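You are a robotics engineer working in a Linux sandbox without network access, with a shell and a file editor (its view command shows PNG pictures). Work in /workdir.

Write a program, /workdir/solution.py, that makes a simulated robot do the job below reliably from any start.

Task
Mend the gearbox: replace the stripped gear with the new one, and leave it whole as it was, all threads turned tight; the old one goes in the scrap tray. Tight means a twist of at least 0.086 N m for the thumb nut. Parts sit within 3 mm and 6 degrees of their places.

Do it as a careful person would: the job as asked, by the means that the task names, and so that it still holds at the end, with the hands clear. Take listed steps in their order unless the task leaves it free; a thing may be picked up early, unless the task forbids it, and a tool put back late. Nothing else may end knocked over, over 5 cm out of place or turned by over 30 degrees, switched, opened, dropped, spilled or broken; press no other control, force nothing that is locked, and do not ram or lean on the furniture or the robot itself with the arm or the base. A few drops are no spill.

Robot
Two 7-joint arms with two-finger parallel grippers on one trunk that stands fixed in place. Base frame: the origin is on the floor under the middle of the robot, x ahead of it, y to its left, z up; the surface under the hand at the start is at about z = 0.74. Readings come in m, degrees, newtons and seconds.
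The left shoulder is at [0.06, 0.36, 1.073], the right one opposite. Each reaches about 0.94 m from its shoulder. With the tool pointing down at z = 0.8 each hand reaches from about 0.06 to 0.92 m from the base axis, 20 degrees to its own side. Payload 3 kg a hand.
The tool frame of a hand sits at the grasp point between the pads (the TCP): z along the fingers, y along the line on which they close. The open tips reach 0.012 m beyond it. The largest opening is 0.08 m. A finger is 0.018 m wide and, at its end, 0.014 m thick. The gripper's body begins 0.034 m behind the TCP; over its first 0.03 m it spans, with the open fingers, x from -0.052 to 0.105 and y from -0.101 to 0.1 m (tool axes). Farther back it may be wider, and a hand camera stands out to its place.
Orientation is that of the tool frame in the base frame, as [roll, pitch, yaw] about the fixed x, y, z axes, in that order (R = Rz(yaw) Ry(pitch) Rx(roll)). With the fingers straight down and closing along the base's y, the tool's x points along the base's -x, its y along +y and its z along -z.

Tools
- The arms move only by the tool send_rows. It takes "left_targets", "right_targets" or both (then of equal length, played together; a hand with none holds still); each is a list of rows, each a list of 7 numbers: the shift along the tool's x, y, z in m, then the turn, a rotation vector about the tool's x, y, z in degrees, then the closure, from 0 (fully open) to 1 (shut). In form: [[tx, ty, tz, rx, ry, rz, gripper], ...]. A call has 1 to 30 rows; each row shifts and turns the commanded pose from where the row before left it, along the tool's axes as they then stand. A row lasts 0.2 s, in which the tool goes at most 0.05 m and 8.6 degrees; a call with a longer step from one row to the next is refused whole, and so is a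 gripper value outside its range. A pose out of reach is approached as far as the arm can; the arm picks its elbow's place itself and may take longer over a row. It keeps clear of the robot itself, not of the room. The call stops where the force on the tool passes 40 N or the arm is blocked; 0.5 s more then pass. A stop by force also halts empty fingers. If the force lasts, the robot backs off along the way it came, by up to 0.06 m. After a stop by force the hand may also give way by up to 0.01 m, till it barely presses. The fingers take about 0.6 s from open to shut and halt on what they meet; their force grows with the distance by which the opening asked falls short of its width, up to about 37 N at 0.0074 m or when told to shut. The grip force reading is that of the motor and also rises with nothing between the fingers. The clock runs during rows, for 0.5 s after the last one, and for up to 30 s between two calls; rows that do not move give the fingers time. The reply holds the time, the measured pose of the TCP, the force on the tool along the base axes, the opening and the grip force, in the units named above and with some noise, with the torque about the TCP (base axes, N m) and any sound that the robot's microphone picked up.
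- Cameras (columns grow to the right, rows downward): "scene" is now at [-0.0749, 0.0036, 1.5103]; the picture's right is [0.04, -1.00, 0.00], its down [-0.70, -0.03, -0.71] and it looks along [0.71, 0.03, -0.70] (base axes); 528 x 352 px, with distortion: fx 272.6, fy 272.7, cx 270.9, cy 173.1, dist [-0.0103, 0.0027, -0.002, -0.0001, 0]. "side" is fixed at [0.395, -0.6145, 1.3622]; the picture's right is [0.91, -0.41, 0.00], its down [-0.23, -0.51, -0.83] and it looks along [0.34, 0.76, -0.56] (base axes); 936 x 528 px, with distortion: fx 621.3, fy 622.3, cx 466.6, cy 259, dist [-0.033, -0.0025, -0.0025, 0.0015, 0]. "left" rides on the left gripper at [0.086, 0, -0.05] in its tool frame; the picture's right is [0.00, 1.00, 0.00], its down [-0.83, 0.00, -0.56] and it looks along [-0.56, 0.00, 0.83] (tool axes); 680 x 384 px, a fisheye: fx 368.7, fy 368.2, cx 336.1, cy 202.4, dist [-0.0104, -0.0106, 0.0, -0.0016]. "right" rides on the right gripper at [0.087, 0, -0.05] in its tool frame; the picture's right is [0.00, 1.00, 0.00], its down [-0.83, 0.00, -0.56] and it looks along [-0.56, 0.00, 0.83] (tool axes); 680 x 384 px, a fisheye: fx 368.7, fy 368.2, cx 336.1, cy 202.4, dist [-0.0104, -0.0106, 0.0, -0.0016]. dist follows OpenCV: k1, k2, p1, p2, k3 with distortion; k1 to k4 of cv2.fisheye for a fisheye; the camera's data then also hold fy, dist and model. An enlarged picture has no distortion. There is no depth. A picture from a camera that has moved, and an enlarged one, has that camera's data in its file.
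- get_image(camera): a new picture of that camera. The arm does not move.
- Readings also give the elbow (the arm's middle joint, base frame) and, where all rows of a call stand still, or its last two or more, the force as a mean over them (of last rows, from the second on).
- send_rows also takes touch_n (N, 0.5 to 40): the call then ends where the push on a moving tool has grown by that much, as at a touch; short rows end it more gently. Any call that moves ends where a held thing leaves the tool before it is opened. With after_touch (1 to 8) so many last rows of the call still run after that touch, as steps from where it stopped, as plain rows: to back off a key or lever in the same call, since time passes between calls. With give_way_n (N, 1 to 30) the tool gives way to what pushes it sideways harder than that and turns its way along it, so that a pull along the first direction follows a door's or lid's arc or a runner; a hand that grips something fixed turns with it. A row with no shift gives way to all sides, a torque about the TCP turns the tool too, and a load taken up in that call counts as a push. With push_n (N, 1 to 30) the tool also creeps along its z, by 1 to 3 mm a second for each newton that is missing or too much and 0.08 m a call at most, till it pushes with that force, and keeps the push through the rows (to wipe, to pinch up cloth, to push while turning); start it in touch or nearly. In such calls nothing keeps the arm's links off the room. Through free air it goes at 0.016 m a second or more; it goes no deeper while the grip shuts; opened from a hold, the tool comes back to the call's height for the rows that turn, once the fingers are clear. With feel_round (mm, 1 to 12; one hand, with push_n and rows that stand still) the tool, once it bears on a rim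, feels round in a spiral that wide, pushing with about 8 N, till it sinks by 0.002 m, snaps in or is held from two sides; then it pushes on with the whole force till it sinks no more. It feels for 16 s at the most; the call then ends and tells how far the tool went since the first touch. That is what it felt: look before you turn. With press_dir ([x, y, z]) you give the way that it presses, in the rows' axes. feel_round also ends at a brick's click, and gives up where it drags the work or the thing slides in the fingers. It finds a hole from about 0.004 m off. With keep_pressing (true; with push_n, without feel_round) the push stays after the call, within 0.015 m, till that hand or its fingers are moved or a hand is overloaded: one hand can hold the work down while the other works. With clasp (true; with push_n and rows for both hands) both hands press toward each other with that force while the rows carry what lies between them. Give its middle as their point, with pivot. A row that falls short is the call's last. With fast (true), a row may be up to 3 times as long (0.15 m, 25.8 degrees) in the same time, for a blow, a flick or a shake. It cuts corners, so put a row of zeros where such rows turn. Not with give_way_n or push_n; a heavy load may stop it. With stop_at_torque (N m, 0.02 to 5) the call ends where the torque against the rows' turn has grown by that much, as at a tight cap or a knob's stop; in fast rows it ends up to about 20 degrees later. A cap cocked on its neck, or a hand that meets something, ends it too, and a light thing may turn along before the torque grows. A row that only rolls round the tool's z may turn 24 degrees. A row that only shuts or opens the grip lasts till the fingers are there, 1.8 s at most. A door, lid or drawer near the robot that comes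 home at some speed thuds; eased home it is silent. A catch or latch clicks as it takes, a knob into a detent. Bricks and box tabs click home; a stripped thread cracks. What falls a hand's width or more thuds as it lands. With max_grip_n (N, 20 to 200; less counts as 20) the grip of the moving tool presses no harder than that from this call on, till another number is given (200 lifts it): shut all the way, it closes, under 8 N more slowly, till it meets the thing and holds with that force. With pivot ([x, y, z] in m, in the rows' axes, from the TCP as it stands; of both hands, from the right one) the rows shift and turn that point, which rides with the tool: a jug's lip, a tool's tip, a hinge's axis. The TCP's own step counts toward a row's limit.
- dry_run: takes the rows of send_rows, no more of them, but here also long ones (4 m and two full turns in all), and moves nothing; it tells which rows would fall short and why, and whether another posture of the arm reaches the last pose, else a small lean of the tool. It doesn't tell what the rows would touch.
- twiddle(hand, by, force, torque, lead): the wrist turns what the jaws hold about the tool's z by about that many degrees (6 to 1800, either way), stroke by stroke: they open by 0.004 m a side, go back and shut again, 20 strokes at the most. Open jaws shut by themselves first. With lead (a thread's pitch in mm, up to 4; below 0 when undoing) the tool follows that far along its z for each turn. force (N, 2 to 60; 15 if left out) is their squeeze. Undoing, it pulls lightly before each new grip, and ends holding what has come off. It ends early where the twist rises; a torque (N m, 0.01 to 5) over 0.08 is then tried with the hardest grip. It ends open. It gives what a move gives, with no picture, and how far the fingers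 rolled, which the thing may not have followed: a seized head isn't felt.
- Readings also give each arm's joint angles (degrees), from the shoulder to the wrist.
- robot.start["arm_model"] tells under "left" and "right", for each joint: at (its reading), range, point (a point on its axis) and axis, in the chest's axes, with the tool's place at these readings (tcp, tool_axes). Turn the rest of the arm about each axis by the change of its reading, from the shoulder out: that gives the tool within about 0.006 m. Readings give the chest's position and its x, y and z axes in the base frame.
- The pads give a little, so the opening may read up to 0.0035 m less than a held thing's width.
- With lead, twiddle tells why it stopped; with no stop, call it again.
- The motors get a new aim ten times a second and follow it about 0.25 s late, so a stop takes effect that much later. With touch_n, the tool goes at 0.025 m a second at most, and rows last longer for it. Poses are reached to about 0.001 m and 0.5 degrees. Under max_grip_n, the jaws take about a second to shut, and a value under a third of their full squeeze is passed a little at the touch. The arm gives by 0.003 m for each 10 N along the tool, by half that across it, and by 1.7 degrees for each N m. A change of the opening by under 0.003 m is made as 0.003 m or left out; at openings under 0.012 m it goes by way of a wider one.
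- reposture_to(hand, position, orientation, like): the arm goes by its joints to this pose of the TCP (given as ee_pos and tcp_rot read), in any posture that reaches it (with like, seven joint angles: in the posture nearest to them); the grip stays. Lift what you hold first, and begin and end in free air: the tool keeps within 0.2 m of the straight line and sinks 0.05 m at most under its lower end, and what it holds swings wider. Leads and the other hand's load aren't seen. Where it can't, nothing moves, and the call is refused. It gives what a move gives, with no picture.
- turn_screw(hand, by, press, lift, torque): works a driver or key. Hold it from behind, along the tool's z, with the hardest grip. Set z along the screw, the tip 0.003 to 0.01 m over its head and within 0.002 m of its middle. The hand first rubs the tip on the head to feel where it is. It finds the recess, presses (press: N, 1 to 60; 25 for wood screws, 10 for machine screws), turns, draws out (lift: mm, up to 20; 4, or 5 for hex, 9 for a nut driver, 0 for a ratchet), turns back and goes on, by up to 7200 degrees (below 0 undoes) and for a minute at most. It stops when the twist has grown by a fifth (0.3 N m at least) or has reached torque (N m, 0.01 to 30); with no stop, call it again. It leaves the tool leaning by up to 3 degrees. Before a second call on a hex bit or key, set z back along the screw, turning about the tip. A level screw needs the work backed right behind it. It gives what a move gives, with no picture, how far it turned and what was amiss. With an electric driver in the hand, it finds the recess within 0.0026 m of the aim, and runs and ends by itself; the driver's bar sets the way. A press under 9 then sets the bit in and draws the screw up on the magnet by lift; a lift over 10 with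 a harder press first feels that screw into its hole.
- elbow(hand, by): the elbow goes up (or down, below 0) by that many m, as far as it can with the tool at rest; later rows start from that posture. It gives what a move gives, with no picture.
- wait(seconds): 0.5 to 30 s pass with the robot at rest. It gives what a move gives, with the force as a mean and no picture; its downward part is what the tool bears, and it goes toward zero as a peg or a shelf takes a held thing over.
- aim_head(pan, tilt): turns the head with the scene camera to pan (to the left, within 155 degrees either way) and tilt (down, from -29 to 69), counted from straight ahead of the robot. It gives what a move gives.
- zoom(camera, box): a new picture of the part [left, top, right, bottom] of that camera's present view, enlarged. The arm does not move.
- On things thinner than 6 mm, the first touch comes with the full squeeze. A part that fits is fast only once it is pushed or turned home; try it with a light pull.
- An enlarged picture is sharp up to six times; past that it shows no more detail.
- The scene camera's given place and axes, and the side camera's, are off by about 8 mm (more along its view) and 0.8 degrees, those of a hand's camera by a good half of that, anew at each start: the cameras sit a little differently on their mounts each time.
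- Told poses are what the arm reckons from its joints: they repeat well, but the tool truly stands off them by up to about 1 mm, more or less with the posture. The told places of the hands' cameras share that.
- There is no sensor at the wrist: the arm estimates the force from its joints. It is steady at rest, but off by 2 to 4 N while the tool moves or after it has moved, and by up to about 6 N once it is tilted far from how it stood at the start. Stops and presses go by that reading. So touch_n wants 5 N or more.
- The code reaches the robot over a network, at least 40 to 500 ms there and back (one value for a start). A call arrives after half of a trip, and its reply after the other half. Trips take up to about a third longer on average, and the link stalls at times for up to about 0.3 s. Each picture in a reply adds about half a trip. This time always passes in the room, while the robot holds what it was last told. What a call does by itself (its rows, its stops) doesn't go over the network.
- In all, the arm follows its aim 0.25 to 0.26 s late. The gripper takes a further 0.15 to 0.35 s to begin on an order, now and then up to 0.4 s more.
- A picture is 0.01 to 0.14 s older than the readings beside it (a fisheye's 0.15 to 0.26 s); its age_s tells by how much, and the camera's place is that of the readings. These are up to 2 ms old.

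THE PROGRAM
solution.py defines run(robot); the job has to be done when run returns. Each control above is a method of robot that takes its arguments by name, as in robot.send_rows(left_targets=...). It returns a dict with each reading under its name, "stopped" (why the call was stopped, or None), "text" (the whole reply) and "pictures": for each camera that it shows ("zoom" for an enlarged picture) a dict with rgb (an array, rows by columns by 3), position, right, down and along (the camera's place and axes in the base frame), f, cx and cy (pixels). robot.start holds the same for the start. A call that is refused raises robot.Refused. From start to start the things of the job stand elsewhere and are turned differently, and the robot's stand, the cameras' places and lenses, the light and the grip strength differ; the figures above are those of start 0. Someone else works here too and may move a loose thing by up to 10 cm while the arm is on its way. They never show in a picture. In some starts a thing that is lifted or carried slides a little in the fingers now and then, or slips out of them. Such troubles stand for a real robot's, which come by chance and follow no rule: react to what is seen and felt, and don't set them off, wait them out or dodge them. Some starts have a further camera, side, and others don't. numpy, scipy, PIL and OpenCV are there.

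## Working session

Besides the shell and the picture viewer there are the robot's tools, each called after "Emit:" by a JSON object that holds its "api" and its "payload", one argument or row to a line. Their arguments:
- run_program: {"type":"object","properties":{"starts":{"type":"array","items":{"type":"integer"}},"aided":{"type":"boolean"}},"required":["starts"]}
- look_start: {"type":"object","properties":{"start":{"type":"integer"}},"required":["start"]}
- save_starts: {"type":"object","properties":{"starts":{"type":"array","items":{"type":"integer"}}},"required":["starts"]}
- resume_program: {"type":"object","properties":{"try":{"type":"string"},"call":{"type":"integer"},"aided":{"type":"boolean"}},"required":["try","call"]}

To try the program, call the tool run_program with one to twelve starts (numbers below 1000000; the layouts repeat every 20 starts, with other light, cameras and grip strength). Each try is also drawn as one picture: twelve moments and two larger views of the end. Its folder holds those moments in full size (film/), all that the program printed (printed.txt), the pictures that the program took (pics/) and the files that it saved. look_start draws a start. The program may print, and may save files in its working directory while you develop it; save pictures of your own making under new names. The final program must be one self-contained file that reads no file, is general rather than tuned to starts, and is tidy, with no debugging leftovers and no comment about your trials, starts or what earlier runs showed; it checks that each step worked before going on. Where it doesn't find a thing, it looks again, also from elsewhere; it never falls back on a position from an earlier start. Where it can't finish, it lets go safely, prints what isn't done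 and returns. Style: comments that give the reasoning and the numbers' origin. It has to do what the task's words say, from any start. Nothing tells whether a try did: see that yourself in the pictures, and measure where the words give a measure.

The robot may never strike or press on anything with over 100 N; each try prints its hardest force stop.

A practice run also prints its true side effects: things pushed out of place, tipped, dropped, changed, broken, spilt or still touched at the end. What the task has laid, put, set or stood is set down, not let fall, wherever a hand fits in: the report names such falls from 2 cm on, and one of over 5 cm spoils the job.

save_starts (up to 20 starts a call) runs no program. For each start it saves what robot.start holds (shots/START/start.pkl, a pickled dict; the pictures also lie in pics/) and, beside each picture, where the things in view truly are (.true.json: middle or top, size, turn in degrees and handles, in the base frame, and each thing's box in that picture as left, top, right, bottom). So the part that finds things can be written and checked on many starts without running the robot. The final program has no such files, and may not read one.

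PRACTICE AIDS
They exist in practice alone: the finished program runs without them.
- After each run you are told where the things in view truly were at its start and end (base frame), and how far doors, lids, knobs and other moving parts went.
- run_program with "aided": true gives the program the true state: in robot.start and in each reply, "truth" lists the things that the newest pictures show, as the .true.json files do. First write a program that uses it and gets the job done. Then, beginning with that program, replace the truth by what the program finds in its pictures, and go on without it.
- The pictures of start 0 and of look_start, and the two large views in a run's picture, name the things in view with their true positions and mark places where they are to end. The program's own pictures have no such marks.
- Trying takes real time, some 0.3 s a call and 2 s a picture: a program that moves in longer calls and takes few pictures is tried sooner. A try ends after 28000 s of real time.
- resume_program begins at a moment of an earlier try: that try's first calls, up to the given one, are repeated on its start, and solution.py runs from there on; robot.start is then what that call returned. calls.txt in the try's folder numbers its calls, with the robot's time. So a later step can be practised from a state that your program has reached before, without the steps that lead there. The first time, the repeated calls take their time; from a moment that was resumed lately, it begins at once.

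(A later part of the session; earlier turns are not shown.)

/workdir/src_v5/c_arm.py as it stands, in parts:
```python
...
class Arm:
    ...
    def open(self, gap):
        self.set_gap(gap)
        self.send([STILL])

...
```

```bash
cd /workdir && cat src/d_job.py
```

```text
# The job


class Job:
    def __init__(self, robot):
        readings = dict(robot.start)
        self.arms = [Arm(robot, readings, name) for name in ("right", "left")]
        self.arm = None                 # the one at work; the other waits aside
        self.grip = None                # how it holds its part
        self.table = TABLE_Z
        self.head_error = np.zeros(3)
        self.box = self.leaflet = None  # poses of the gearbox and of the leaflet's foot behind it
        self.tray = None
        self.survey = None              # the table as it was at first
        self.misses = 0                 # close looks that showed nothing
        self.scrapped = False           # the stripped gear was last set down in the tray
        self.nuts = [Part("thumb nut", NUT), Part("thumb nut", NUT)]
        self.cover = Part("cover", COVER)
        self.spacer = Part("spacer", SPACER)
        self.output = Part("output gear", OUTPUT)
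        self.old = Part("stripped gear", OLD)
        self.new = Part("new gear", NEW)
        self.parts = [*self.nuts, self.cover, self.spacer, self.output, self.old, self.new]

    def others(self, part):
        """The other parts, as far as their places are known."""
        return [other for other in self.parts if other.pose and other is not part]

    # Getting about

    @property
    def ceiling(self):
        """The height at which to cross; a cover that is held askew may hang far down."""
        askew = self.arm.held is self.cover and not self.grip.plain
        return self.table + TRAVEL + 0.09 * askew

    def rise(self):
        if self.arm.aim[2] < self.ceiling - 0.003:
            self.arm.move(raised(self.arm.aim, self.ceiling))

    def travel(self, xy, z, yaw, lean=0.0):
        """Go up, across over everything, and down."""
        self.rise()
        heights = [z] if z >= self.ceiling else [self.ceiling, z]
        self.arm.move(*(raised(xy, height) for height in heights), yaw=yaw, lean=lean)

    def retire(self):
        """Take the arm at work aside, out of the other's way and of the head camera's view."""
        if self.arm:
            self.rise()
            self.arm.rest()
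            self.arm = None

    def switch(self, arm):
        if arm is not self.arm:
            self.retire()
            self.arm = arm

    def use(self, place, goal=None):
        """Choose the arm for a place: one that also reaches the goal, by preference the one at work."""
        def cost(arm):
            beyond = 0 if goal is None else arm.shortfall(goal)
            return (100 * arm.shortfall(place) + (beyond > 0) + beyond
                    + 0.1 * (arm is not self.arm) + 0.01 * arm.stretch(place))
        self.switch(min(self.arms, key=cost))

    def work_yaw(self):
        """The yaw in the wrist's mid-range at which the fingers close across the gearbox."""
        return nearest(self.box.heading, self.arm.middle_yaw(self.box.middle), 180)

    def on_box(self, along, across, height):
        return raised(self.box.middle + self.box.axes @ [along, across, 0], self.table + height)

    def slab(self, along, length, width, low, high):
        half = (high - low) / 2
        return Block(self.on_box(along, 0, low + half), self.box.axes, (length, width, half))

    def from_box(self, place):
        """The distance from the line between the studs."""
        along, across = ((place - self.box.middle) @ self.box.axes).T[:2]
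        return np.hypot(np.maximum(np.abs(along) - STUD_SPAN, 0), across).T

    def from_leaflet(self, place):
        return (self.leaflet.middle - place)[..., :2] @ self.leaflet.axes[:2, 0]

    # Looking

    def head_views(self):
        """The table ahead, then to either side."""
        self.retire()
        for pan in (0, 25, -25):
            self.arms[0].call("aim_head", pan=pan, tilt=48)
            # The middle half of the picture spans the metre of table that the arms reach.
            reply = self.arms[0].call("zoom", camera="scene", box=[128, 85, 400, 267])
            yield View(reply["pictures"]["zoom"], self.head_error)

    def look(self, target, half, height=LOOK):
        """Two views of the target from opposite sides, so that the camera's errors cancel."""
        arm, place = self.arm, target.copy()
        if self.leaflet:    # the turning hand needs 0.11 all round, of which the leaflet's lean gives 0.08
            place -= max(0, 0.035 - self.from_leaflet(place)) * self.leaflet.axes[:, 0]
        stretch = arm.stretch(place)
        xy = arm.shoulder + (place[:2] - arm.shoulder) * np.clip(stretch, NEAR, REACH) / stretch
        twist = (0, 40, -40)[self.misses % 3]   # after a miss, so that glare and shadows fall elsewhere
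        first, second = sorted(arm.middle_yaw(xy) + twist + np.array([-90, 90]),
                               key=lambda yaw: abs(yaw - arm.aim_angles()[0]))
        self.travel(xy, target[2] + height, first)
        if arm.wandered:    # now, with the hand empty, is the time to come afresh
            self.rise()
            arm.rest()
            self.travel(xy, target[2] + height, first)
        arm.must([STILL])   # a picture may be 0.26 s old
        views = [arm.view(target, half)]
        arm.must(arm.roll(second) + [STILL])
        return views + [arm.view(target, half)]

    def overview(self, place):
        """Maps of the table round a place, from high above it."""
        self.use(place)
        return [Survey(view, self.table + 0.008) for view in self.look(raised(place, self.table), 0.2, 0.28)]

    def fit_both(self, views, kind, xy, floor, taken):
        """Fit a standing part in each view by itself, and make one pose of the two."""
        a, b = (fit_standing(view, kind, xy, floor, taken) for view in views)
        score = min(a.score, b.score)
        if score < kind.doubt[0] or a.upright != b.upright:
            return Pose(None)
        middle = (a.middle + b.middle) / 2
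        if self.arm.camera_error is None:
            # At a known height the views differ by twice the camera's error across the line of
            # sight, and the part's size tells the error along it.
            sight = np.mean([(view.eye - middle) @ view.hand_axes for view in views], 0)
            self.arm.camera_error = ((b.middle - middle) @ views[0].hand_axes
                                     + (2 / (a.scale + b.scale) - 1) * sight)
        else:
            crossed, miss = crossing(views, [a.middle, b.middle])
            if miss > 0.003:
                return Pose(None)
            if abs(crossed[2] - middle[2]) > 0.003:     # more than the crossing's own error
                middle = crossed
        return Pose(middle, turned((a.heading + nearest(b.heading, a.heading, 180)) / 2, a.tilt), score)

    def fit_single(self, view, kind, xy, taken):
        """Fit a part that the gearbox hides from the other side: on the table or the base plate."""
        pose = fit_tumbled([view], kind, xy, [self.table], taken)
        if pose.score < kind.doubt[1] - 0.03:
            return Pose(None)
        sight = view.eye - pose.middle
        higher = pose.middle + PLATE[-1] * sight / sight[2]
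        if self.slab(*PLATE).gap(raised(higher, self.table + PLATE[-1] / 2)) < 0:
            pose.middle = higher
        return pose

    def recognise(self, views, part, xy, floor):
        """The part's pose near xy and about that floor, or None."""
        kind, (least, sure) = part.kind, part.kind.doubt
        # No part is inside another, save in the hollow cover, and no nut is over the other.
        taken = [block for other in self.others(part) for block in other.blocks()
                 if kind is not COVER and (other is not self.cover or other.on_axis)]
        taken += [Block(other.pose.middle, np.eye(3), (0, 0, 0.03), kind.radius)
                  for other in self.others(part) if other.kind is kind]
        poses = [self.fit_both(views, kind, xy, floor, taken)]
        low = floor < self.table + 0.04
        if poses[0].score < sure and self.box:
            # It may lie any way up: on the table, in the tray, or anywhere on the gearbox.
            floors = self.table + (np.array([0, 0.005]) if low else np.arange(0.062, STUD_TOP + 0.003, 0.004))
            poses.append(fit_tumbled(views, kind, xy, floors, taken))
            if low and max(pose.score for pose in poses) < least and kind is not COVER:
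                poses += [self.fit_single(view, kind, xy, taken) for view in views]
        poses = [pose for pose in poses     # none sticks in the table by more than the fit's error
                 if pose.score > least and pose.middle[2] - kind.depth(pose.axes) > self.table - 0.005]
        if not poses:
            return None
        pose = max(poses, key=lambda pose: pose.score)
        if kind is SPACER and pose.tilt > 90:   # it is the same at both ends
            pose = pose.flipped()
        if kind is COVER and abs(pose.tilt - 90) < 15 and pose.axes[:, 2] @ part.pose.axes[:, 2] < -0.5:
            pose = pose.flipped()   # seen edge on, its top is taken to face as it did when it was left
        if kind is COVER and pose.axes[:, 0] @ part.pose.axes[:, 0] < 0:    # so is the cover, but
            pose.axes = pose.axes * [-1, -1, 1]                             # it goes back as it was
        return pose

    def inspect(self, part, xy, floor, again=True):
        """Look closely for the part near xy, at about that height. Return whether it is there."""
        views = self.look(raised(xy, floor + part.kind.height), SPAN + part.kind.radius + 0.005)
        pose = self.recognise(views, part, xy, floor)
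        if not pose:
            self.misses += 1
            return False
        part.pose, part.fallen = pose, False
        # Pictures tell the height only to 3 mm, but no part lies under the table or its seat.
        sunk = self.table + (part.kind.seat if part.seat and part.on_axis else 0) - part.foot
        if 0 < sunk < 0.006:
            pose.middle[2] += sunk
        if again and (distance(pose.middle, xy) > 0.015 or abs(part.foot - floor) > 0.015):
            return self.inspect(part, pose.middle, part.foot, again=False)
        return True

    def places_for(self, part):
        """Places at which to look for a part, at the height of its floor; the likeliest first."""
        last = (part.pose or self.box).middle
        # Things that were there from the start, and the other nut, only look like it.
        known = [xy for xy, _ in self.survey.candidates(part.kind) if part.pose]
        known += [other.pose.middle for other in self.others(part) if other.kind is part.kind]

        def by_distance(places):
            return sorted(places, key=lambda place: distance(place, last))

        def possible(xy):
            # Once a part has been seen, it can only turn up where the table was bare or hidden.
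            room = (not part.pose or self.from_box(xy) < 0.2
                    or self.survey.bare[distance(self.survey.places, xy) < 0.006].any())
            return (room and min(arm.shortfall(xy) for arm in self.arms) < 0.05 and self.from_box(xy) > 0.02
                    and self.from_leaflet(xy) > 0 and all(distance(xy, other) > 0.02 for other in known))

        def likely(surveys):
            found = [(distance(xy, last) - 0.3 * clear, raised(xy, self.table)) for survey in surveys
                     for xy, clear in survey.candidates(part.kind) if possible(xy)]
            return [place for _, place in sorted(found, key=lambda item: item[0])[:4]]

        on_top = by_distance(self.on_box(along, 0, 0.085) for along in (-0.03, 0.03))
        if part.pose:
            if not part.fallen:
                yield raised(last, part.foot)
            elif self.from_box(last) > 0.04:
                yield raised(last, self.table)
            if self.from_box(last) < 0.07:
                yield from on_top
            if part is self.old and self.scrapped:  # the tray may have been moved with it
                self.find_tray()
                yield raised(self.tray, self.table)
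            yield from likely(self.overview(last))
        else:
            yield from likely([self.survey])
        yield from likely(self.overview(self.box.middle + [0.09, 0, 0]))    # hidden from the head
        for view in self.head_views():
            yield from likely([Survey(view, self.table + 0.008)])
        yield from on_top
        yield from by_distance(self.on_box(along, across, 0) for along in (-0.09, 0, 0.09)
                               for across in (-0.05, 0.05))

    def locate(self, part, goal=None):
        """Find the part's pose, with the arm that is to carry it to the goal."""
        for _ in range(2):
            tried = []
            for place in self.places_for(part):
                if all(math.dist(place, other) > 0.02 for other in tried):
                    tried.append(place)
                    self.use(place, goal)
                    if self.inspect(part, place, place[2]):
                        if self.arm.shortfall(part.pose.middle):
                            self.use(part.pose.middle, goal)
                        return
        raise Stuck(f"the {part.name} is nowhere to be seen")

    def find_gearbox(self):
        """Find the nuts, and on them measure the errors of all three cameras."""
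        for view in self.head_views():
            seen = Survey(view, self.table + NUT.seat + 0.009).nuts_on_cover()
            if seen and self.inspect_nuts(seen):
                break
        else:
            raise Stuck("no gearbox is to be seen")
        a, b = (nut.pose.middle for nut in self.nuts)
        self.box = Pose((a + b) / 2, turned(bearing(b - a)))
        self.head_error[:2] = (self.box.middle - np.mean(seen, 0))[:2]
        view.eye += self.head_error
        self.survey = Survey(view, self.table + 0.008)
        self.tray = self.survey.tray()
        self.leaflet = self.survey.leaflet(raised(self.box.middle, self.table))
        # The fingertips have to work 2.5 mm over the cover, so its height is felt.
        self.travel(self.box.middle, self.ceiling, self.work_yaw())
        higher = self.feel_top(self.cover, self.box.middle, 0.02)
        self.table += higher
        for arm in self.arms:
            if arm.camera_error is not None:
                arm.camera_error[0] -= higher * 0.087 / (LOOK + 0.05)   # the parallax of that height
        for part in self.parts:
            self.mark_seat(part, (part.pose or self.box).middle)

    def inspect_nuts(self, seen):
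        """The farther arm looks at one nut, then the nearer arm at both."""
        far, near = sorted(self.arms, key=lambda arm: -arm.stretch(np.mean(seen, 0)))
        pairs = sorted(zip(self.nuts, seen), key=lambda pair: far.stretch(pair[1]))
        for arm, (nut, xy) in ((far, pairs[0]), (near, pairs[0]), (near, pairs[1])):
            self.switch(arm)
            if not self.inspect(nut, xy, self.table + NUT.seat) and arm is near:
                return False
        return abs(distance(*(nut.pose.middle for nut in self.nuts)) - 2 * STUD_SPAN) < 0.004
< truncated lines 292-413 >
...st, most = grip.width - 0.002, grip.width
        if not part.pose.upright:   # the fingers may catch it anywhere, even from corner to corner
            least, most = 0.6 * grip.width, np.ptp(part.kind.hull @ part.pose.axes.T @ arm.axes[:, 1])
        if (math.dist(arm.pos, grip.place) > 0.005 or not arm.take(part, least, most + 0.003)
                or not arm.lift(grip.way_out, 15)):
            arm.open(grip.width + grip.play)
            arm.move(start)
            raise Setback(f"the fingers did not get the {part.name} free")
        part.grips.clear()
        if grip.slanted:
            arm.move(start)

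    def drag(self, part):
        """With a fingertip, pull a part into the open, or the cover from its side onto its rim."""
        arm, kind, pose, blocks = self.arm, part.kind, part.pose, self.blocks(part)
        shifts = np.linspace(0, 0.08, 9)[:, None, None]
        edges = pose.middle + kind.hull @ pose.axes.T
        on_side = kind is COVER and abs(pose.axes[2, 1]) > 0.7

        def hindrance(way):
            end = pose.middle + 0.08 * way
            return (np.maximum(-gaps(edges + shifts[1:] * way, blocks), 0).sum() + arm.shortfall(end)
                    - 0.1 * min(self.from_box(end), 0.16) + 0.004 * on_side * (way @ pose.axes[:, 2])
                    + 0.02 * sum(way @ other > 0.8 for other in part.tried(part.drags)))

        way = min((raised(unit(angle), 0) for angle in range(0, 360, 15)), key=hindrance)
        part.drags.append((pose.middle, way))
        top = raised(pose.middle + 0.15 * kind.radius * way, edges[:, 2].max())

        def place(yaw, lean):   # of the TCP, when the fingertips' lowest edge is on the part
            return top - tool_axes(yaw, lean) @ [-0.009 * np.sign(lean), 0, TIP]

        def drawback(angles):
            hand = place(*angles) + hand_outline(0) @ tool_axes(*angles).T
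            return (arm.strain(place(*angles), *angles) + 0.00001 * abs(angles[1])
                    - min(gaps(hand + shifts * way, blocks).min(), 0.015))

        angles = min(product(arm.middle_yaw(top) + np.arange(-135, 136, 15), LEANS), key=drawback)
        over = place(*angles) + 0.008 * UP
        arm.set_gap(0)
        self.travel(over + 0.08 * way, self.ceiling, *angles)
        arm.feel(over + 0.08 * way, 12)     # in by the way out, which is known to be free
        arm.feel(over, 12)
        arm.feel(raised(arm.aim, self.table + hand_depth(angles[1])))
        arm.send(arm.path([arm.aim + 0.08 * way], 0.005), push_n=6, press_dir=(-arm.aim_axes[2]).tolist())
        part.pose, part.fallen = Pose(top + 0.045 * way, pose.axes), True

    def set_down(self, xy, floor, yaw):
        """Stand the held part down by touch, as upright as the hand can turn it."""
        arm, grip, part = self.arm, self.grip, self.arm.held
        lean = 0 if grip.plain else grip.release()[0]
        held = grip.held(yaw, lean)
        xy, z = xy[:2] - held.middle[:2], floor + max(grip.height(lean), hand_depth(lean))
        self.travel(xy, z + 0.035, yaw, lean)
        touched = arm.feel(raised(xy, floor + hand_depth(lean) - 0.005), expected=z)
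        # A part slides in the fingers by less than 0.011, so a touch above that is something else.
        if not touched or (grip.plain and arm.pos[2] > z + 0.011):
            self.survey.bare[distance(self.survey.places, xy) < part.kind.radius + 0.01] = False
            raise Setback(f"the {part.name} does not get down to the table there")
        part.pose = Pose(raised(arm.pos + held.middle, floor + part.kind.depth(held.axes)), held.axes)
        part.fallen = not (held.upright and grip.pose.upright)
        arm.open(arm.opening + 0.016)
        self.rise()

    def free_spot(self, part, room, front):
        """A place on the bare table, so far in front of the gearbox, if possible for both arms."""
        places = self.survey.places
        clear = ndimage.distance_transform_edt(self.survey.bare) * Survey.CELL
        for other in self.others(part):
            clear = np.minimum(clear, distance(places, other.pose.middle) - other.kind.radius)
        if self.tray is not None:
            clear = np.minimum(clear, distance(places, self.tray) - 0.07)
        # The gripper's body, 0.1 to either side, must stay off the housing.
        stretch = self.arm.stretch(places)
        usable = ((self.from_box(places) > 0.15) & (places[..., 0] < self.box.middle[0] - front)
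                  & (places[..., 0] > 0.33) & (stretch > NEAR + 0.03) & (stretch < REACH - 0.015))
        farther = np.max([arm.stretch(places) for arm in self.arms], 0)
        cost = (distance(places, self.box.middle) + 20 * np.maximum(room - clear, 0)
                + 3 * np.maximum(farther - REACH + 0.015, 0))
        return places[usable][cost[usable].argmin()]

    def park(self):
        """Leave the held part on the table."""
        arm, grip, part = self.arm, self.grip, self.arm.held
        if grip.plain:
            self.set_down(self.free_spot(part, part.kind.radius + 0.04, 0.05), self.table, self.work_yaw())
        else:   # a leaning hand needs more room, and the wrist bends farthest to the side
            xy = self.free_spot(part, 0.13, 0.16)
            self.set_down(xy, self.table, bearing(xy[:2] - arm.shoulder) + 90 * arm.side)

    def feel_top(self, part, xy, margin):
        """Press on a part in its place. Return how much higher it is than it should be."""
        arm, top = self.arm, self.table + part.kind.seat + part.kind.height + TIP
        arm.move(raised(xy, top + margin))
        arm.set_gap(0.0095)     # astride the shafts and studs, yet on the narrowest hub
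        arm.must([STILL] * 4)   # the fingers are slow over the last millimetres
        arm.feel(raised(xy, top - margin), expected=top)
        height = arm.pos[2] - top
        arm.open(0.025)         # so that they neither brush the shaft nor carry the part off
        self.rise()
        return height

    # Nuts

    def stroke(self, sense, force):
        """Let go of the nut, roll back, grip, and turn it down (1) or up (-1) along its thread."""
        arm, rows = self.arm, STROKE // 24
        start = arm.middle_yaw(arm.aim) + sense * STROKE / 2
        arm.set_gap(0.028)
        arm.must([STILL, *arm.roll(start), [*STILL, 1]]
                 + [[0, 0, sense * PITCH * 24 / 360, 0, 0, sense * 24]] * rows, max_grip_n=force)
        if abs(arm.opening - NUT.width) > 0.003:
            raise Setback("the fingers missed the thumb nut")

    def unscrew(self, nut):
        """Turn the nut until it follows a light pull, and hold it."""
        arm, xy, z = self.arm, nut.pose.middle, self.table + NUT.seat + NUT.grip
        arm.set_gap(0.032)
        self.travel(xy, z + 0.025, self.grip.yaw)
        if arm.feel(raised(xy, z)):
            raise Setback("the fingers do not get round the thumb nut")
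        needed = math.ceil(THREAD / PITCH * 360 / STROKE)
        for count in range(1, needed + 8):
            # A light grip centres itself best, but the first stroke has to break the nut loose.
            self.stroke(-1, 20 if 1 < count < needed else GRIP_N)
            if count >= needed:
                if arm.lift(UP, 9):
                    arm.held = nut
                    return
                arm.open(0.028)
                arm.move(raised(arm.aim, z + THREAD))
        raise Setback("the thumb nut does not come off")

    def screw(self):
        """Run the nut, which rests on the start of its thread, down and make it tight."""
        arm, xy, z = self.arm, self.arm.pos, self.table + NUT.seat + NUT.grip
        arm.must([[0, 0, 0, 0, 0, 20]] * 6, push_n=5)   # pressed on, so that the thread catches
        arm.open(0.028)
        arm.move(raised(xy, z + THREAD))
        for _ in range(int(THREAD / PITCH * 360 / STROKE) - 1):
            self.stroke(1, 20)
        arm.open(0.028)
        arm.must(arm.roll(arm.middle_yaw(xy)))
        # The last turn is left to twiddle, which measures the twist. It is tight once the torque
        # is reached again with hardly any further turn.
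        for _ in range(8):
            arm.move(raised(xy, z))
            reply = arm.call("twiddle", hand=arm.name, by=360, force=15, lead=PITCH * 1000, torque=TIGHT_NM)
            arm.resync()
            arm.set_gap(arm.opening)
            if "torque asked" in (reply["stopped"] or "") and abs(reply["fingers rolled"]) < 30:
                return
        raise Setback("the thumb nut does not get tight")

    # The steps. Each returns whether it is done, and otherwise is called again.

    def find_spare(self, part):
        """Once its place is known, the new gear is not taken for the output gear, which is as grey."""
        self.locate(part, self.box.middle)
        return True

    def find_shafts(self, spacer):
        """The spacer marks the output shaft, 0.021 from the middle; the idler's is 0.009 beyond it."""
        self.use(self.box.middle)
        if not self.inspect(spacer, self.box.middle, self.table + SPACER.seat, again=False):
            raise Setback("the spacer is not to be seen in the gearbox")
        side = np.sign((spacer.pose.middle - self.box.middle) @ self.box.axes[:, 0])
        for part, along in ((spacer, 0.021), (self.output, 0.021), (self.old, -0.009), (self.new, -0.009)):
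            self.mark_seat(part, self.on_box(side * along, 0, 0))
        return True

    def take_off(self, part):
        untouched = part.pose is part.seat
        self.locate(part)
        if untouched and part.on_axis and part is not self.cover:
            part.seat = Pose(raised(part.pose.middle, part.seat.middle[2]), self.box.axes)
        # A part that has fallen clear may wait where it is, but the cover could hide another.
        if part.foot > self.table + 0.02 or self.from_box(part.pose.middle) < 0.1 or part is self.cover:
            self.pick(part)
            self.park()
        return not part.fallen

    def scrap(self, part):
        if self.tray is None:
            self.tray = next((tray for view in self.head_views()
                              if (tray := Survey(view, self.table + 0.015).tray()) is not None), None)
        if self.tray is None:
            raise Setback("the scrap tray is nowhere to be seen")
        self.locate(part, self.tray)
        # If it fell into the tray, it is set down there afresh, unless the fingers cannot get it.
        if distance(part.pose.middle, self.tray) < 0.07 and (self.scrapped or len(part.grips) > 2):
            self.find_tray()
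            if distance(part.pose.middle, self.tray) < 0.04 and part.foot < self.table + 0.012:
                return True
        self.scrapped = False
        self.pick(part)
        for _ in range(3):
            if self.arm.shortfall(self.tray) or not self.grip.plain:
                break
            self.travel(self.tray, self.ceiling, self.work_yaw())
            self.find_tray()
            if distance(self.tray, self.arm.pos) < 0.015:
                self.set_down(self.tray, self.table + 0.004, self.work_yaw())
                self.scrapped = True
                return False    # the next call sees whether it is in
        self.park()
        return False

    def put_on(self, part):
        kind, seat = part.kind, part.seat.middle
        self.locate(part, seat)
        self.pick(part)
        arm = self.arm
        if not self.grip.plain or arm.shortfall(seat) > 0.01:
            self.park()     # to be taken afresh, or by the other arm
            return False
        home = self.table + kind.seat + kind.grip + THREAD * (kind is NUT)
        entry = self.table + kind.entry + kind.grip
        self.travel(seat, entry + 0.012, self.work_yaw())
        arm.feel(raised(seat, home - 0.004), expected=home)
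        if arm.pos[2] > home + 0.002:
            arm.send([STILL] * 3, push_n=8, feel_round=4)
        if arm.pos[2] > home + 0.002 and kind.toothed:  # rock the teeth into mesh
            arm.send([[0, 0, 0, 0, 0, turn] for turn in [3] * 4 + [-3] * 4], push_n=8)
        # Beyond the 4 mm that were felt round, it has sunk beside the shaft, and would fall off.
        if arm.pos[2] > entry - 0.0015 or distance(arm.pos, seat) > 0.0045:
            raise Setback(f"the {part.name} does not go on")
        part.pose = Pose(raised(arm.pos, seat[2]), self.box.axes)
        if kind is NUT:
            self.screw()
        else:
            arm.open(kind.width + 0.012)
        # The task allows 3 mm; a part that rides on teeth or on a thread's start is 5 or more too high.
        return abs(self.feel_top(part, part.pose.middle, 0.012)) < 0.003

    def free_hand(self):
        """After a setback: park what is held, or let go and rise."""
        if self.arm and self.arm.held:
            self.rise()
            self.park()
        elif self.arm and self.arm.aim[2] < self.ceiling - 0.003:
            self.arm.open(self.arm.opening + 0.008)
            self.rise()

    def persist(self, step, part):
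        """Return whether the step got done."""
        for _ in range(ROUNDS):
            try:
                self.free_hand()
                if step(part):
                    return True
            except Setback as why:
                print(f"Setback: {why}.")
                self.arms[0].call("wait", seconds=2)    # for whatever has fallen to come to rest
        return False

    def mend(self):
        steps = [(self.find_spare, "find", self.new)]
        steps += [(self.take_off, "take off", part) for part in (*self.nuts, self.cover)]
        steps += [(self.find_shafts, "find", self.spacer)]
        steps += [(self.take_off, "take off", part) for part in (self.spacer, self.output)]
        steps += [(self.scrap, "take out", self.old)]
        steps += [(self.put_on, "put on", part)
                  for part in (self.new, self.output, self.spacer, self.cover, *self.nuts)]
        steps += [(self.scrap, "scrap", self.old)]
        try:
            for arm in self.arms:
                arm.rest()
            self.find_gearbox()
            while steps:
                step, _, part = steps[0]
                if not self.persist(step, part):
                    # A part that has fallen off and cannot be got at may be free by its next turn.
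                    again = any(later is part for *_, later in steps[1:])
                    if not (again and part.pose and part.foot < self.table + 0.04):
                        raise Stuck(f"gave up on the {part.name}")
                steps.pop(0)
            print("The gearbox is mended.")
        except (Setback, Stuck) as why:
            undone = ", ".join(f"{verb} the {part.name}" for _, verb, part in steps)
            print(f"Stopped: {why}. Not done: {undone}.")
        for _ in range(3):
            try:
                self.free_hand()
                self.retire()
                return
            except Setback as why:
                print(f"Setback: {why}.")


def run(robot):
    Job(robot).mend()
```

```bash
cd /workdir && cat > dev/t26.py <<'E'
import glob, ast, numpy as np
rows=[]
for f in sorted(glob.glob('runs/051_start*/log.txt')):
    for l in open(f):
        if 'SWEEP' in l:
            rows.append((f[14:17], ast.literal_eval(l[l.index('['):])))
bins={}
for s,(arm,F,b,fin,t) in rows:
    t=np.array(t); ang=b+3*np.arange(1,45)
    base=np.mean(t[(ang<-35)]) 
    ok=ang<=fin
    for a,v in zip(ang[ok],t[ok]-base): bins.setdefault(int(np.floor(a/6)*6),[]).append(v)
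    near=(np.abs(ang)<=7)
    print(s,arm,F,b,fin,'base %.2f'%base,'at end state %.2f'%(t[near].mean()-base),'at slip %.2f'%(t[(ang>fin-7)&(ang<fin+4)].mean()-base))
for k in sorted(bins): print(k+3,len(bins[k]),'%.3f +- %.3f'%(np.mean(bins[k]),np.std(bins[k])/np.sqrt(len(bins[k]))))
F=np.array([r[1][1] for r in rows]); fin=np.array([r[1][3] for r in rows])
p=np.polyfit(F,fin,1); print(p,np.std(fin-np.polyval(p,F)))
E
python dev/t26.py; sed -n 292,413p src/d_job.py
```

```text
400 left 37.5 -98.0 17.0 base 0.03 at end state 0.20 at slip 0.25
400 left 37.9 -88.0 22.0 base 0.07 at end state 0.20 at slip 0.24
401 right 29.9 -90.0 16.0 base 0.05 at end state 0.05 at slip 0.12
401 right 29.4 -90.0 16.0 base 0.03 at end state -0.08 at slip 0.04
402 left 33.8 -78.0 18.0 base 0.18 at end state 0.20 at slip 0.24
402 left 34.4 -95.0 19.0 base 0.21 at end state 0.10 at slip 0.19
403 left 39.1 -87.0 25.0 base -0.01 at end state 0.16 at slip 0.27
403 left 39.2 -76.0 27.0 base -0.06 at end state -0.01 at slip 0.52
404 left 38.9 -93.0 25.0 base 0.05 at end state 0.08 at slip 0.27
404 left 39.5 -90.0 22.0 base -0.02 at end state 0.27 at slip 0.33
405 left 33.8 -92.0 21.0 base 0.18 at end state 0.10 at slip 0.30
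405 left 34.3 -89.0 23.0 base 0.19 at end state 0.18 at slip 0.31
409 left 39.0 -90.0 19.0 base 0.11 at end state -0.03 at slip 0.06
409 left 38.1 -90.0 20.0 base 0.13 at end state 0.09 at slip 0.14
410 left 32.0 -91.0 12.0 base 0.01 at end state 0.12 at slip 0.18
410 left 32.0 -64.0 18.0 base 0.04 at end state 0.15 at slip 0.26
411 left 39.3 -69.0 23.0 base 0.03 at end state 0.12 at slip 0.47
411 left 39.8 -90.0 24.0 base -0.02 at end state 0.04 at slip 0.24
417 left 38.3 -97.0 19.0 base 0.00 at end state 0.12 at slip 0.33
417 left 37.9 -90.0 23.0 base 0.03 at end state 0.19 at slip 0.37
418 left 28.2 -91.0 9.0 base 0.02 at end state 0.07 at slip 0.11
418 right 28.3 -65.0 18.0 base 0.12 at end state 0.27 at slip 0.39
419 left 36.0 -63.0 13.0 base -0.06 at end state 0.14 at slip 0.35
419 left 35.9 -77.0 21.0 base -0.08 at end state 0.21 at slip 0.27
-93 5 0.008 +- 0.041
-87 23 -0.025 +- 0.013
-81 34 -0.024 +- 0.010
-75 37 -0.026 +- 0.010
-69 40 0.022 +- 0.012
-63 44 0.005 +- 0.012
-57 48 0.007 +- 0.008
-51 48 0.007 +- 0.009
-45 48 0.006 +- 0.010
-39 48 -0.003 +- 0.012
-33 48 0.025 +- 0.011
-27 48 0.037 +- 0.012
-21 48 0.016 +- 0.013
-15 48 0.089 +- 0.013
-9 48 0.087 +- 0.013
-3 48 0.113 +- 0.018
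3 48 0.133 +- 0.013
9 47 0.163 +- 0.015
15 43 0.234 +- 0.019
21 23 0.305 +- 0.022
27 4 0.354 +- 0.061
[ 0.8023078  -8.91530838] 3.035920652101667

    def mark_seat(self, part, xy):
        part.seat = Pose(raised(xy, self.table + part.kind.seat + part.kind.height / 2), self.box.axes)
        if part is not self.new:
            part.pose = part.seat

    def find_tray(self):
        """See the tray from where the hand is, which is about over its last known place."""
        view = self.arm.view(raised(self.tray, self.table), 0.2)
        self.tray = Survey(view, self.table + 0.015).tray()
        if self.tray is None:
            raise Setback("the scrap tray is not where it was")

    # Choosing a grip

    def blocks(self, part):
        """What stands round a part."""
        blocks = [self.slab(*sizes) for sizes in (PLATE, *LEGS, MOTOR, HOUSING)]
        blocks += [Block(raised(other.seat.middle, self.table), np.eye(3), (0, 0, other.kind.entry), 0.003)
                   for other in (*self.nuts, self.output, self.old)]                    # studs, shafts
        blocks += [block for other in self.others(part) for block in other.blocks()]
        if self.tray is not None and distance(self.tray, part.pose.middle) > 0.05:
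            blocks.append(Block(raised(self.tray, self.table), np.eye(3), (0, 0, 0.022), 0.065))
        leaning = self.leaflet.axes @ turned(0, 27)
        return blocks + [Block(self.leaflet.middle + 0.1 * leaning[:, 0], leaning, (0.1, 0.3, 0.3))]

    def cover_grips(self, part):
        """Across the width; anywhere along it, if need be."""
        pose, middle = part.pose, self.arm.middle_yaw(part.pose.middle)
        if abs(pose.axes[2, 1]) > 0.7:
            return      # it lies on its side
        shifts = (0, -0.025, 0.025, -0.048, 0.048)
        for turn, along, up, lean in product((0, 180), shifts, (0.009, -0.009), LEANS):
            # Turn 0 leaves it the same way round on the gearbox.
            yaw = nearest(pose.heading + self.work_yaw() - self.box.heading + turn, middle)
            grip = Grip(COVER, pose, pose.middle + pose.axes @ [along, 0, up], yaw, lean, COVER.width, 0.024)
            higher = (grip.place - pose.middle)[2]
            yield grip, 0.02 * (turn > 0 and grip.plain) + 0.1 * abs(along) - 0.2 * higher

    def grips(self, part):
        """Ways to take a round part as it lies, each with a cost for its drawbacks."""
        kind, pose, arm = part.kind, part.pose, self.arm
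        middle, toward = arm.middle_yaw(pose.middle), bearing(pose.axes[:, 2])
        yaws = [nearest(toward, middle), nearest(toward + 180, middle), *middle + np.arange(-135, 136, 15)]
        low, high, radius, _ = max(kind.drums, key=lambda drum: drum[2])
        for yaw, lean in product(yaws, LEANS):
            if pose.tilt < 25:  # by the hub
                place = pose.middle + (kind.grip - kind.height / 2) * pose.axes[:, 2]
                yield (Grip(kind, pose, place + (hand_depth(lean) - TIP) * UP, yaw, lean, kind.width),
                       0.00002 * abs(yaw - middle - 15 * arm.side))
                continue
            # Tipped: across the widest drum and square to the axis, so that leaning the hand
            # turns the axis up. A grip askew only serves to get the part into the open.
            centre = pose.middle + (low + high - kind.height) / 2 * pose.axes[:, 2]
            axes, z = tool_axes(yaw, lean), max(centre[2], part.foot + 0.0015 + hand_depth(lean))
            askew = abs(axes[:, 1] @ pose.axes[:, 2])
            for shift in (-0.004, 0, 0.004):
                place = raised(centre[:2] + shift * unit(yaw), z)
                across, _, along = (centre - place) @ axes
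                hold = min(TIP - along, 0.009 - abs(across))    # how far the pads reach past the centre
                if hold > -0.001:
                    yield (Grip(kind, pose, place, yaw, lean, 2 * radius),
                           0.03 * askew + 3 * max(0, 0.004 - hold) + 0.1 * abs(shift))

    def choose_grip(self, part):
        """The best grip that has not failed before, and how near the hand comes to anything."""
        arm, blocks, failed, options = self.arm, self.blocks(part), part.tried(part.grips), []
        if part is self.cover:
            blocks += part.blocks()
        for grip, cost in self.cover_grips(part) if part is self.cover else self.grips(part):
            cost += 10 * (arm.strain(grip.place, grip.yaw, grip.lean)
                          + max(0, self.table + hand_depth(grip.lean) - grip.place[2]))
            cost += 0.2 * sum(math.dist(grip.place, other.place) < 0.01
                              and abs(nearest(grip.yaw - other.yaw, 0, 180)) < 25 for other in failed)
            if part.pose.upright:
                cost += 0.008 * (not grip.plain) + 0.0002 * abs(grip.lean)
            else:
                cost += 0.4 * grip.release()[1]
            options += [(cost, grip), (cost + 0.015, replace(grip, play=0.008))]
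            if grip.lean:
                options += [(cost + 0.01, replace(grip, slanted=True))]
        best = (math.inf, None, -1)
        for cost, grip in sorted(options, key=lambda option: option[0]):
            if cost > best[0]:
                break
            room = gaps(grip.sweep(), blocks)
            cost += 20 * np.maximum(0.006 - room, 0).sum()
            if cost < best[0]:
                best = (cost, grip, room.min())
        return best[1:]

    # Taking and leaving

    def pick(self, part):
        """Take the part, which has just been located, and lift it."""
        arm, kind = self.arm, part.kind
        if part.on_axis:
            standing = Pose(part.pose.middle, self.box.axes)
            self.grip = Grip(kind, standing, standing.middle + (kind.grip - kind.height / 2) * UP,
                             self.work_yaw(), 0, kind.width)
        else:
            self.grip, room = self.choose_grip(part)
            # A tight grip is worth one try, and a tighter one once pulling has not helped.
            cramped = room < 0.004 * (len(part.tried(part.grips)) - len(part.tried(part.drags)) - 1)
            if not self.grip or (cramped and part.foot < self.table + 0.04):
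                self.drag(part)
                raise Setback(f"the {part.name} had to be pulled clear first")
        if part.on_axis and kind is NUT:
            self.unscrew(part)
        else:
            self.close_on(part, self.grip)
        self.rise()

    def close_on(self, part, grip):
        arm, start = self.arm, grip.place + 0.05 * grip.way_out
        arm.set_gap(grip.width + grip.play)
        self.travel(start, max(start[2], self.ceiling), grip.yaw, grip.lean)
        part.grips.append((part.pose.middle, grip))
        if arm.feel(start, 12):
            raise Setback(f"the hand does not get to the {part.name}")
        arm.feel(grip.place)
        least, most = grip.width - 0.002, grip.width
```

```bash
cd /workdir && cat src/a_head.py
```

```text
"""Mend the gearbox: take it apart, swap the stripped gear for the new one, put it together.

The head camera tells roughly where things are. Before a part is gripped, a hand camera looks at
it from two opposite sides and its known outline is fitted to both pictures. Parts are set down
by touch, and each one that is put on is pressed with the fingertips to check its height. After a
setback the part is looked for afresh, and the step goes on from where it really lies.

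Lengths are in m and angles in degrees. Sizes and heights are those of the gearbox's parts.
"""
import math
from dataclasses import dataclass, field, replace
from functools import cached_property
from itertools import product

import cv2
import numpy as np
from scipy import ndimage
from scipy.optimize import least_squares, minimize
from scipy.spatial.transform import Rotation

TABLE_Z = 0.74      # as stated; a touch on the cover corrects it
UP = np.array([0.0, 0.0, 1.0])
TIP = 0.012         # how far the fingertips reach past the TCP
STUD_SPAN = 0.053   # from the gearbox's middle to each stud
STUD_TOP = 0.120    # over the table; nothing on the gearbox is higher
PITCH = 0.0008      # of the M5 studs
THREAD = 0.005      # how far a nut is screwed down after it has dropped over its stud
TRAVEL = 0.17       # TCP over the table: a gear that hangs 0.035 below it still clears the studs
LOOK = 0.16         # TCP over a part's top: the camera then sees 0.07 all round it
SPAN = 0.05         # how far from the expected place a close look searches
NEAR = 0.34         # from the shoulder, fingers down; the elbow is fully bent at about 0.3
REACH = 0.775       # and the arm is straight at about 0.8
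LEANS = (0, -14, -28, 10, 20, 30, 42, 53)   # beyond these, camera or body are lower than the tips
STROKE = 264        # one turn of a nut by the wrist: 11 rows of 24, within the joint's range
GRIP_N = 30
TIGHT_NM = 0.16     # the 0.086 asked for, with room for the noise of the wrist's torque
ROUNDS = 12         # attempts at one step; standing a tipped part up takes three or four

# Hue from and to, least and most saturation, once the table is balanced to grey. The bands are
# wide: yellow turns orange in the shade and greenish when overexposed, and glare pales any colour.
COLOURS = {"red": (-14, 14, 0.3, 1), "brown": (18, 38, 0.4, 1), "brass": (30, 64, 0.35, 1),
           "yellow": (20, 75, 0.35, 1), "blue": (205, 260, 0.2, 1),
           **dict.fromkeys(("grey", "white", "dark"), (-60, 300, 0, 0.25))}


class Setback(Exception):
    """A step did not work; it may be tried again."""


class Stuck(Exception):
    """The job cannot be finished."""


def unit(angle):
    return np.array([math.cos(math.radians(angle)), math.sin(math.radians(angle))])


def bearing(offset):
    return math.degrees(math.atan2(offset[1], offset[0]))


def distance(a, b):
    """Between places, as seen from above."""
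    return np.linalg.norm(np.asarray(a)[..., :2] - np.asarray(b)[..., :2], axis=-1)


def raised(place, z):
    return np.array([*place[:2], z])


def nearest(angle, to, period=360):
    """The angle, give or take whole periods, that is nearest to another."""
    return to + (angle - to + period / 2) % period - period / 2


def turned(heading, tilt=0.0):
    """Axes whose z is tipped by tilt toward the heading."""
    return Rotation.from_euler("ZY", [heading, tilt], degrees=True).as_matrix()


def spun(vector):
    return Rotation.from_rotvec(vector, degrees=True).as_matrix()


def tool_axes(yaw, lean=0.0):
    """Fingers down. At yaw 0 the camera is on the robot's side; a lean above 0 raises it."""
    return turned(yaw, 180 + lean)


def ring(radius, middle, count):
    """Points of a level circle, and its directions there."""
    angles = np.linspace(0, 2 * np.pi, count, endpoint=False) + np.pi / count
    out = np.column_stack([np.cos(angles), np.sin(angles), 0 * angles])
    return radius * out + middle, np.cross(UP, out)


def line(start, end, count):
    direction = np.subtract(end, start) / math.dist(start, end)
    return np.linspace(start, end, count), np.tile(direction, (count, 1))


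def outline(radius, z, stretch):
    """Points and directions round a drum; round an oblong, its straight sides too."""
    points, directions = ring(radius, [0, 0, z], 24 if any(stretch) else round(12 + 2500 * radius))
    edges = [(points + np.sign(points) * [*stretch, 0], directions)]
    if any(stretch):
        x, y = stretch
        for side in (-1, 1):
            edges += [line([-x, side * (y + radius), z], [x, side * (y + radius), z], 24),
                      line([side * (x + radius), -y, z], [side * (x + radius), y, z], 12)]
    return [np.vstack(part) for part in zip(*edges)]


@dataclass(frozen=True)
class Kind:
    colour: str
    drums: tuple    # cylinders from the foot up: (from, to, radius, toothed)
    bore: float     # radius
    width: float    # between the fingers
    grip: float     # TCP over the foot: tips clear of the floor, or of the gear's disc
    seat: float     # foot over the table when in place
    entry: float    # foot over the table when the part meets its shaft or stud
    doubt: tuple    # a fit that scores below is false, above it is sure; teeth score lower
    stretch: tuple = (0, 0)     # half of the straight sides that make a drum an oblong

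    @property
    def height(self):
        return self.drums[-1][1]

    @property
    def toothed(self):
        return self.drums[0][3]

    @cached_property
    def hull(self):
        """Points round both ends of each drum, from the part's middle."""
        return np.vstack([outline(radius, z - self.height / 2, self.stretch)[0]
                          for *ends, radius, _ in self.drums for z in ends])

    @property
    def radius(self):
        return distance(self.hull, 0 * UP).max()

    def depth(self, axes):
        """How far the lowest point is under the middle."""
        return -(self.hull @ axes[2]).min()

    @cached_property
    def balance(self):
        """The centre of mass over the floor, for each whole degree of tilt."""
        masses = [(high - low) * radius ** 2 for low, high, radius, _ in self.drums]
        centre = np.average([(low + high - self.height) / 2 for low, high, *_ in self.drums], weights=masses)
        return [self.depth(turned(0, tilt)) + centre * unit(tilt)[0] for tilt in range(181)]

    def settled(self, tilt):
        """The tilt at which the part comes to rest when it is let go: it rolls downhill."""
        lower = min(tilt, max(tilt - 1, 0), min(tilt + 1, 180), key=lambda tilt: self.balance[tilt])
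        return tilt if lower == tilt else self.settled(lower)


KNOB = ((0, 0.002, 0.006, False), (0.002, 0.012, 0.0098, False))
SHELL = ((0, 0.034, 0.010, False),)
SLEEVE = ((0, 0.010, 0.0068, False),)
WHEEL = ((0, 0.008, 0.0212, True), (0.008, 0.017, 0.0078, False))
IDLER = ((0, 0.010, 0.0189, True), (0.010, 0.018, 0.0082, True), (0.018, 0.028, 0.0066, False))
NUT = Kind("red", KNOB, 0.003, 0.0185, 0.0145, 0.106, 0.120, (0.57, 0.74))
COVER = Kind("blue", SHELL, 0.003, 0.0555, 0.026, 0.072, 0.089, (0.55, 0.75), (0.052, 0.018))
SPACER = Kind("brass", SLEEVE, 0.0037, 0.0127, 0.014, 0.092, 0.102, (0.55, 0.76))
OUTPUT = Kind("dark", WHEEL, 0.0033, 0.0146, 0.022, 0.075, 0.102, (0.58, 0.66))
OLD = Kind("brown", IDLER, 0.0027, 0.0136, 0.029, 0.065, 0.093, (0.5, 0.6))
NEW = Kind("white", IDLER, 0.0027, 0.0136, 0.029, 0.065, 0.093, (0.56, 0.65))

# The fixed pieces of the gearbox: middle along it, half length, half width, foot and top.
PLATE = (0, 0.084, 0.042, 0, 0.006)
LEGS = [(along, 0.004, 0.022, 0, 0.06) for along in (-0.058, 0.058)]
MOTOR = (0, 0.054, 0.016, 0.02, 0.06)
HOUSING = (0, 0.063, 0.03, 0.06, COVER.seat)


@dataclass
class Pose:
    middle: np.ndarray
    axes: np.ndarray = field(default_factory=lambda: np.eye(3))
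    score: float = 0.0      # how well the pictures bear its edges out, up to 1
    weight: float = 0.0     # the same summed over the edges, so that explaining more counts
    scale: float = 1.0      # how much larger it looks than it should

    @property
    def heading(self):
        return bearing(self.axes[:, 1]) - 90

    @property
    def tilt(self):
        return math.degrees(math.acos(np.clip(self.axes[2, 2], -1, 1)))

    @property
    def upright(self):
        return self.tilt < 6

    def flipped(self):
        return Pose(self.middle, self.axes * [1, -1, -1], self.score)


@dataclass
class Block:
    """Room that is taken: a box, widened by a radius round its upright edges."""
    middle: np.ndarray
    axes: np.ndarray
    half: tuple
    radius: float = 0.0

    def gap(self, points):
        """How far each point is outside; below 0 is inside."""
        over = np.abs((points - self.middle) @ self.axes) - self.half
        aside = distance(np.maximum(over, 0), 0 * UP) + np.minimum(over[..., :2].max(-1), 0)
        return np.maximum(aside - self.radius, over[..., 2])


def gaps(points, blocks):
    """How near the points come to each block."""
    return np.array([block.gap(points).min() for block in blocks])


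def vacant(middles, blocks):
    """Whether a part's middle can be there; the smallest part is 0.01 high."""
    free = np.ones(middles.shape[:-1], bool)
    for block in blocks:
        free &= block.gap(middles) > 0.003
    return free


@dataclass(eq=False)
class Part:
    name: str
    kind: Kind
    pose: Pose = None       # where it was last seen or left
    seat: Pose = None       # its place in the gearbox
    fallen: bool = False    # it left the fingers at that pose and has not been seen since
    grips: list = field(default_factory=list)   # that failed, each with where the part then lay
    drags: list = field(default_factory=list)   # the ways it was pulled, likewise

    def tried(self, attempts):
        """Those of the attempts that have left it where it lies now."""
        return [attempt for place, attempt in attempts if math.dist(place, self.pose.middle) < 0.01]

    @property
    def foot(self):
        return self.pose.middle[2] - self.kind.depth(self.pose.axes)

    @property
    def on_axis(self):
        """Whether it is over or on its own shaft or stud."""
        return self.pose.upright and distance(self.pose.middle, self.seat.middle) < 0.004

    def blocks(self):
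        kind, pose = self.kind, self.pose
        return [Block(pose.middle + (low + high - kind.height) / 2 * pose.axes[:, 2], pose.axes,
                      (*kind.stretch, (high - low) / 2), radius) for low, high, radius, _ in kind.drums]
```

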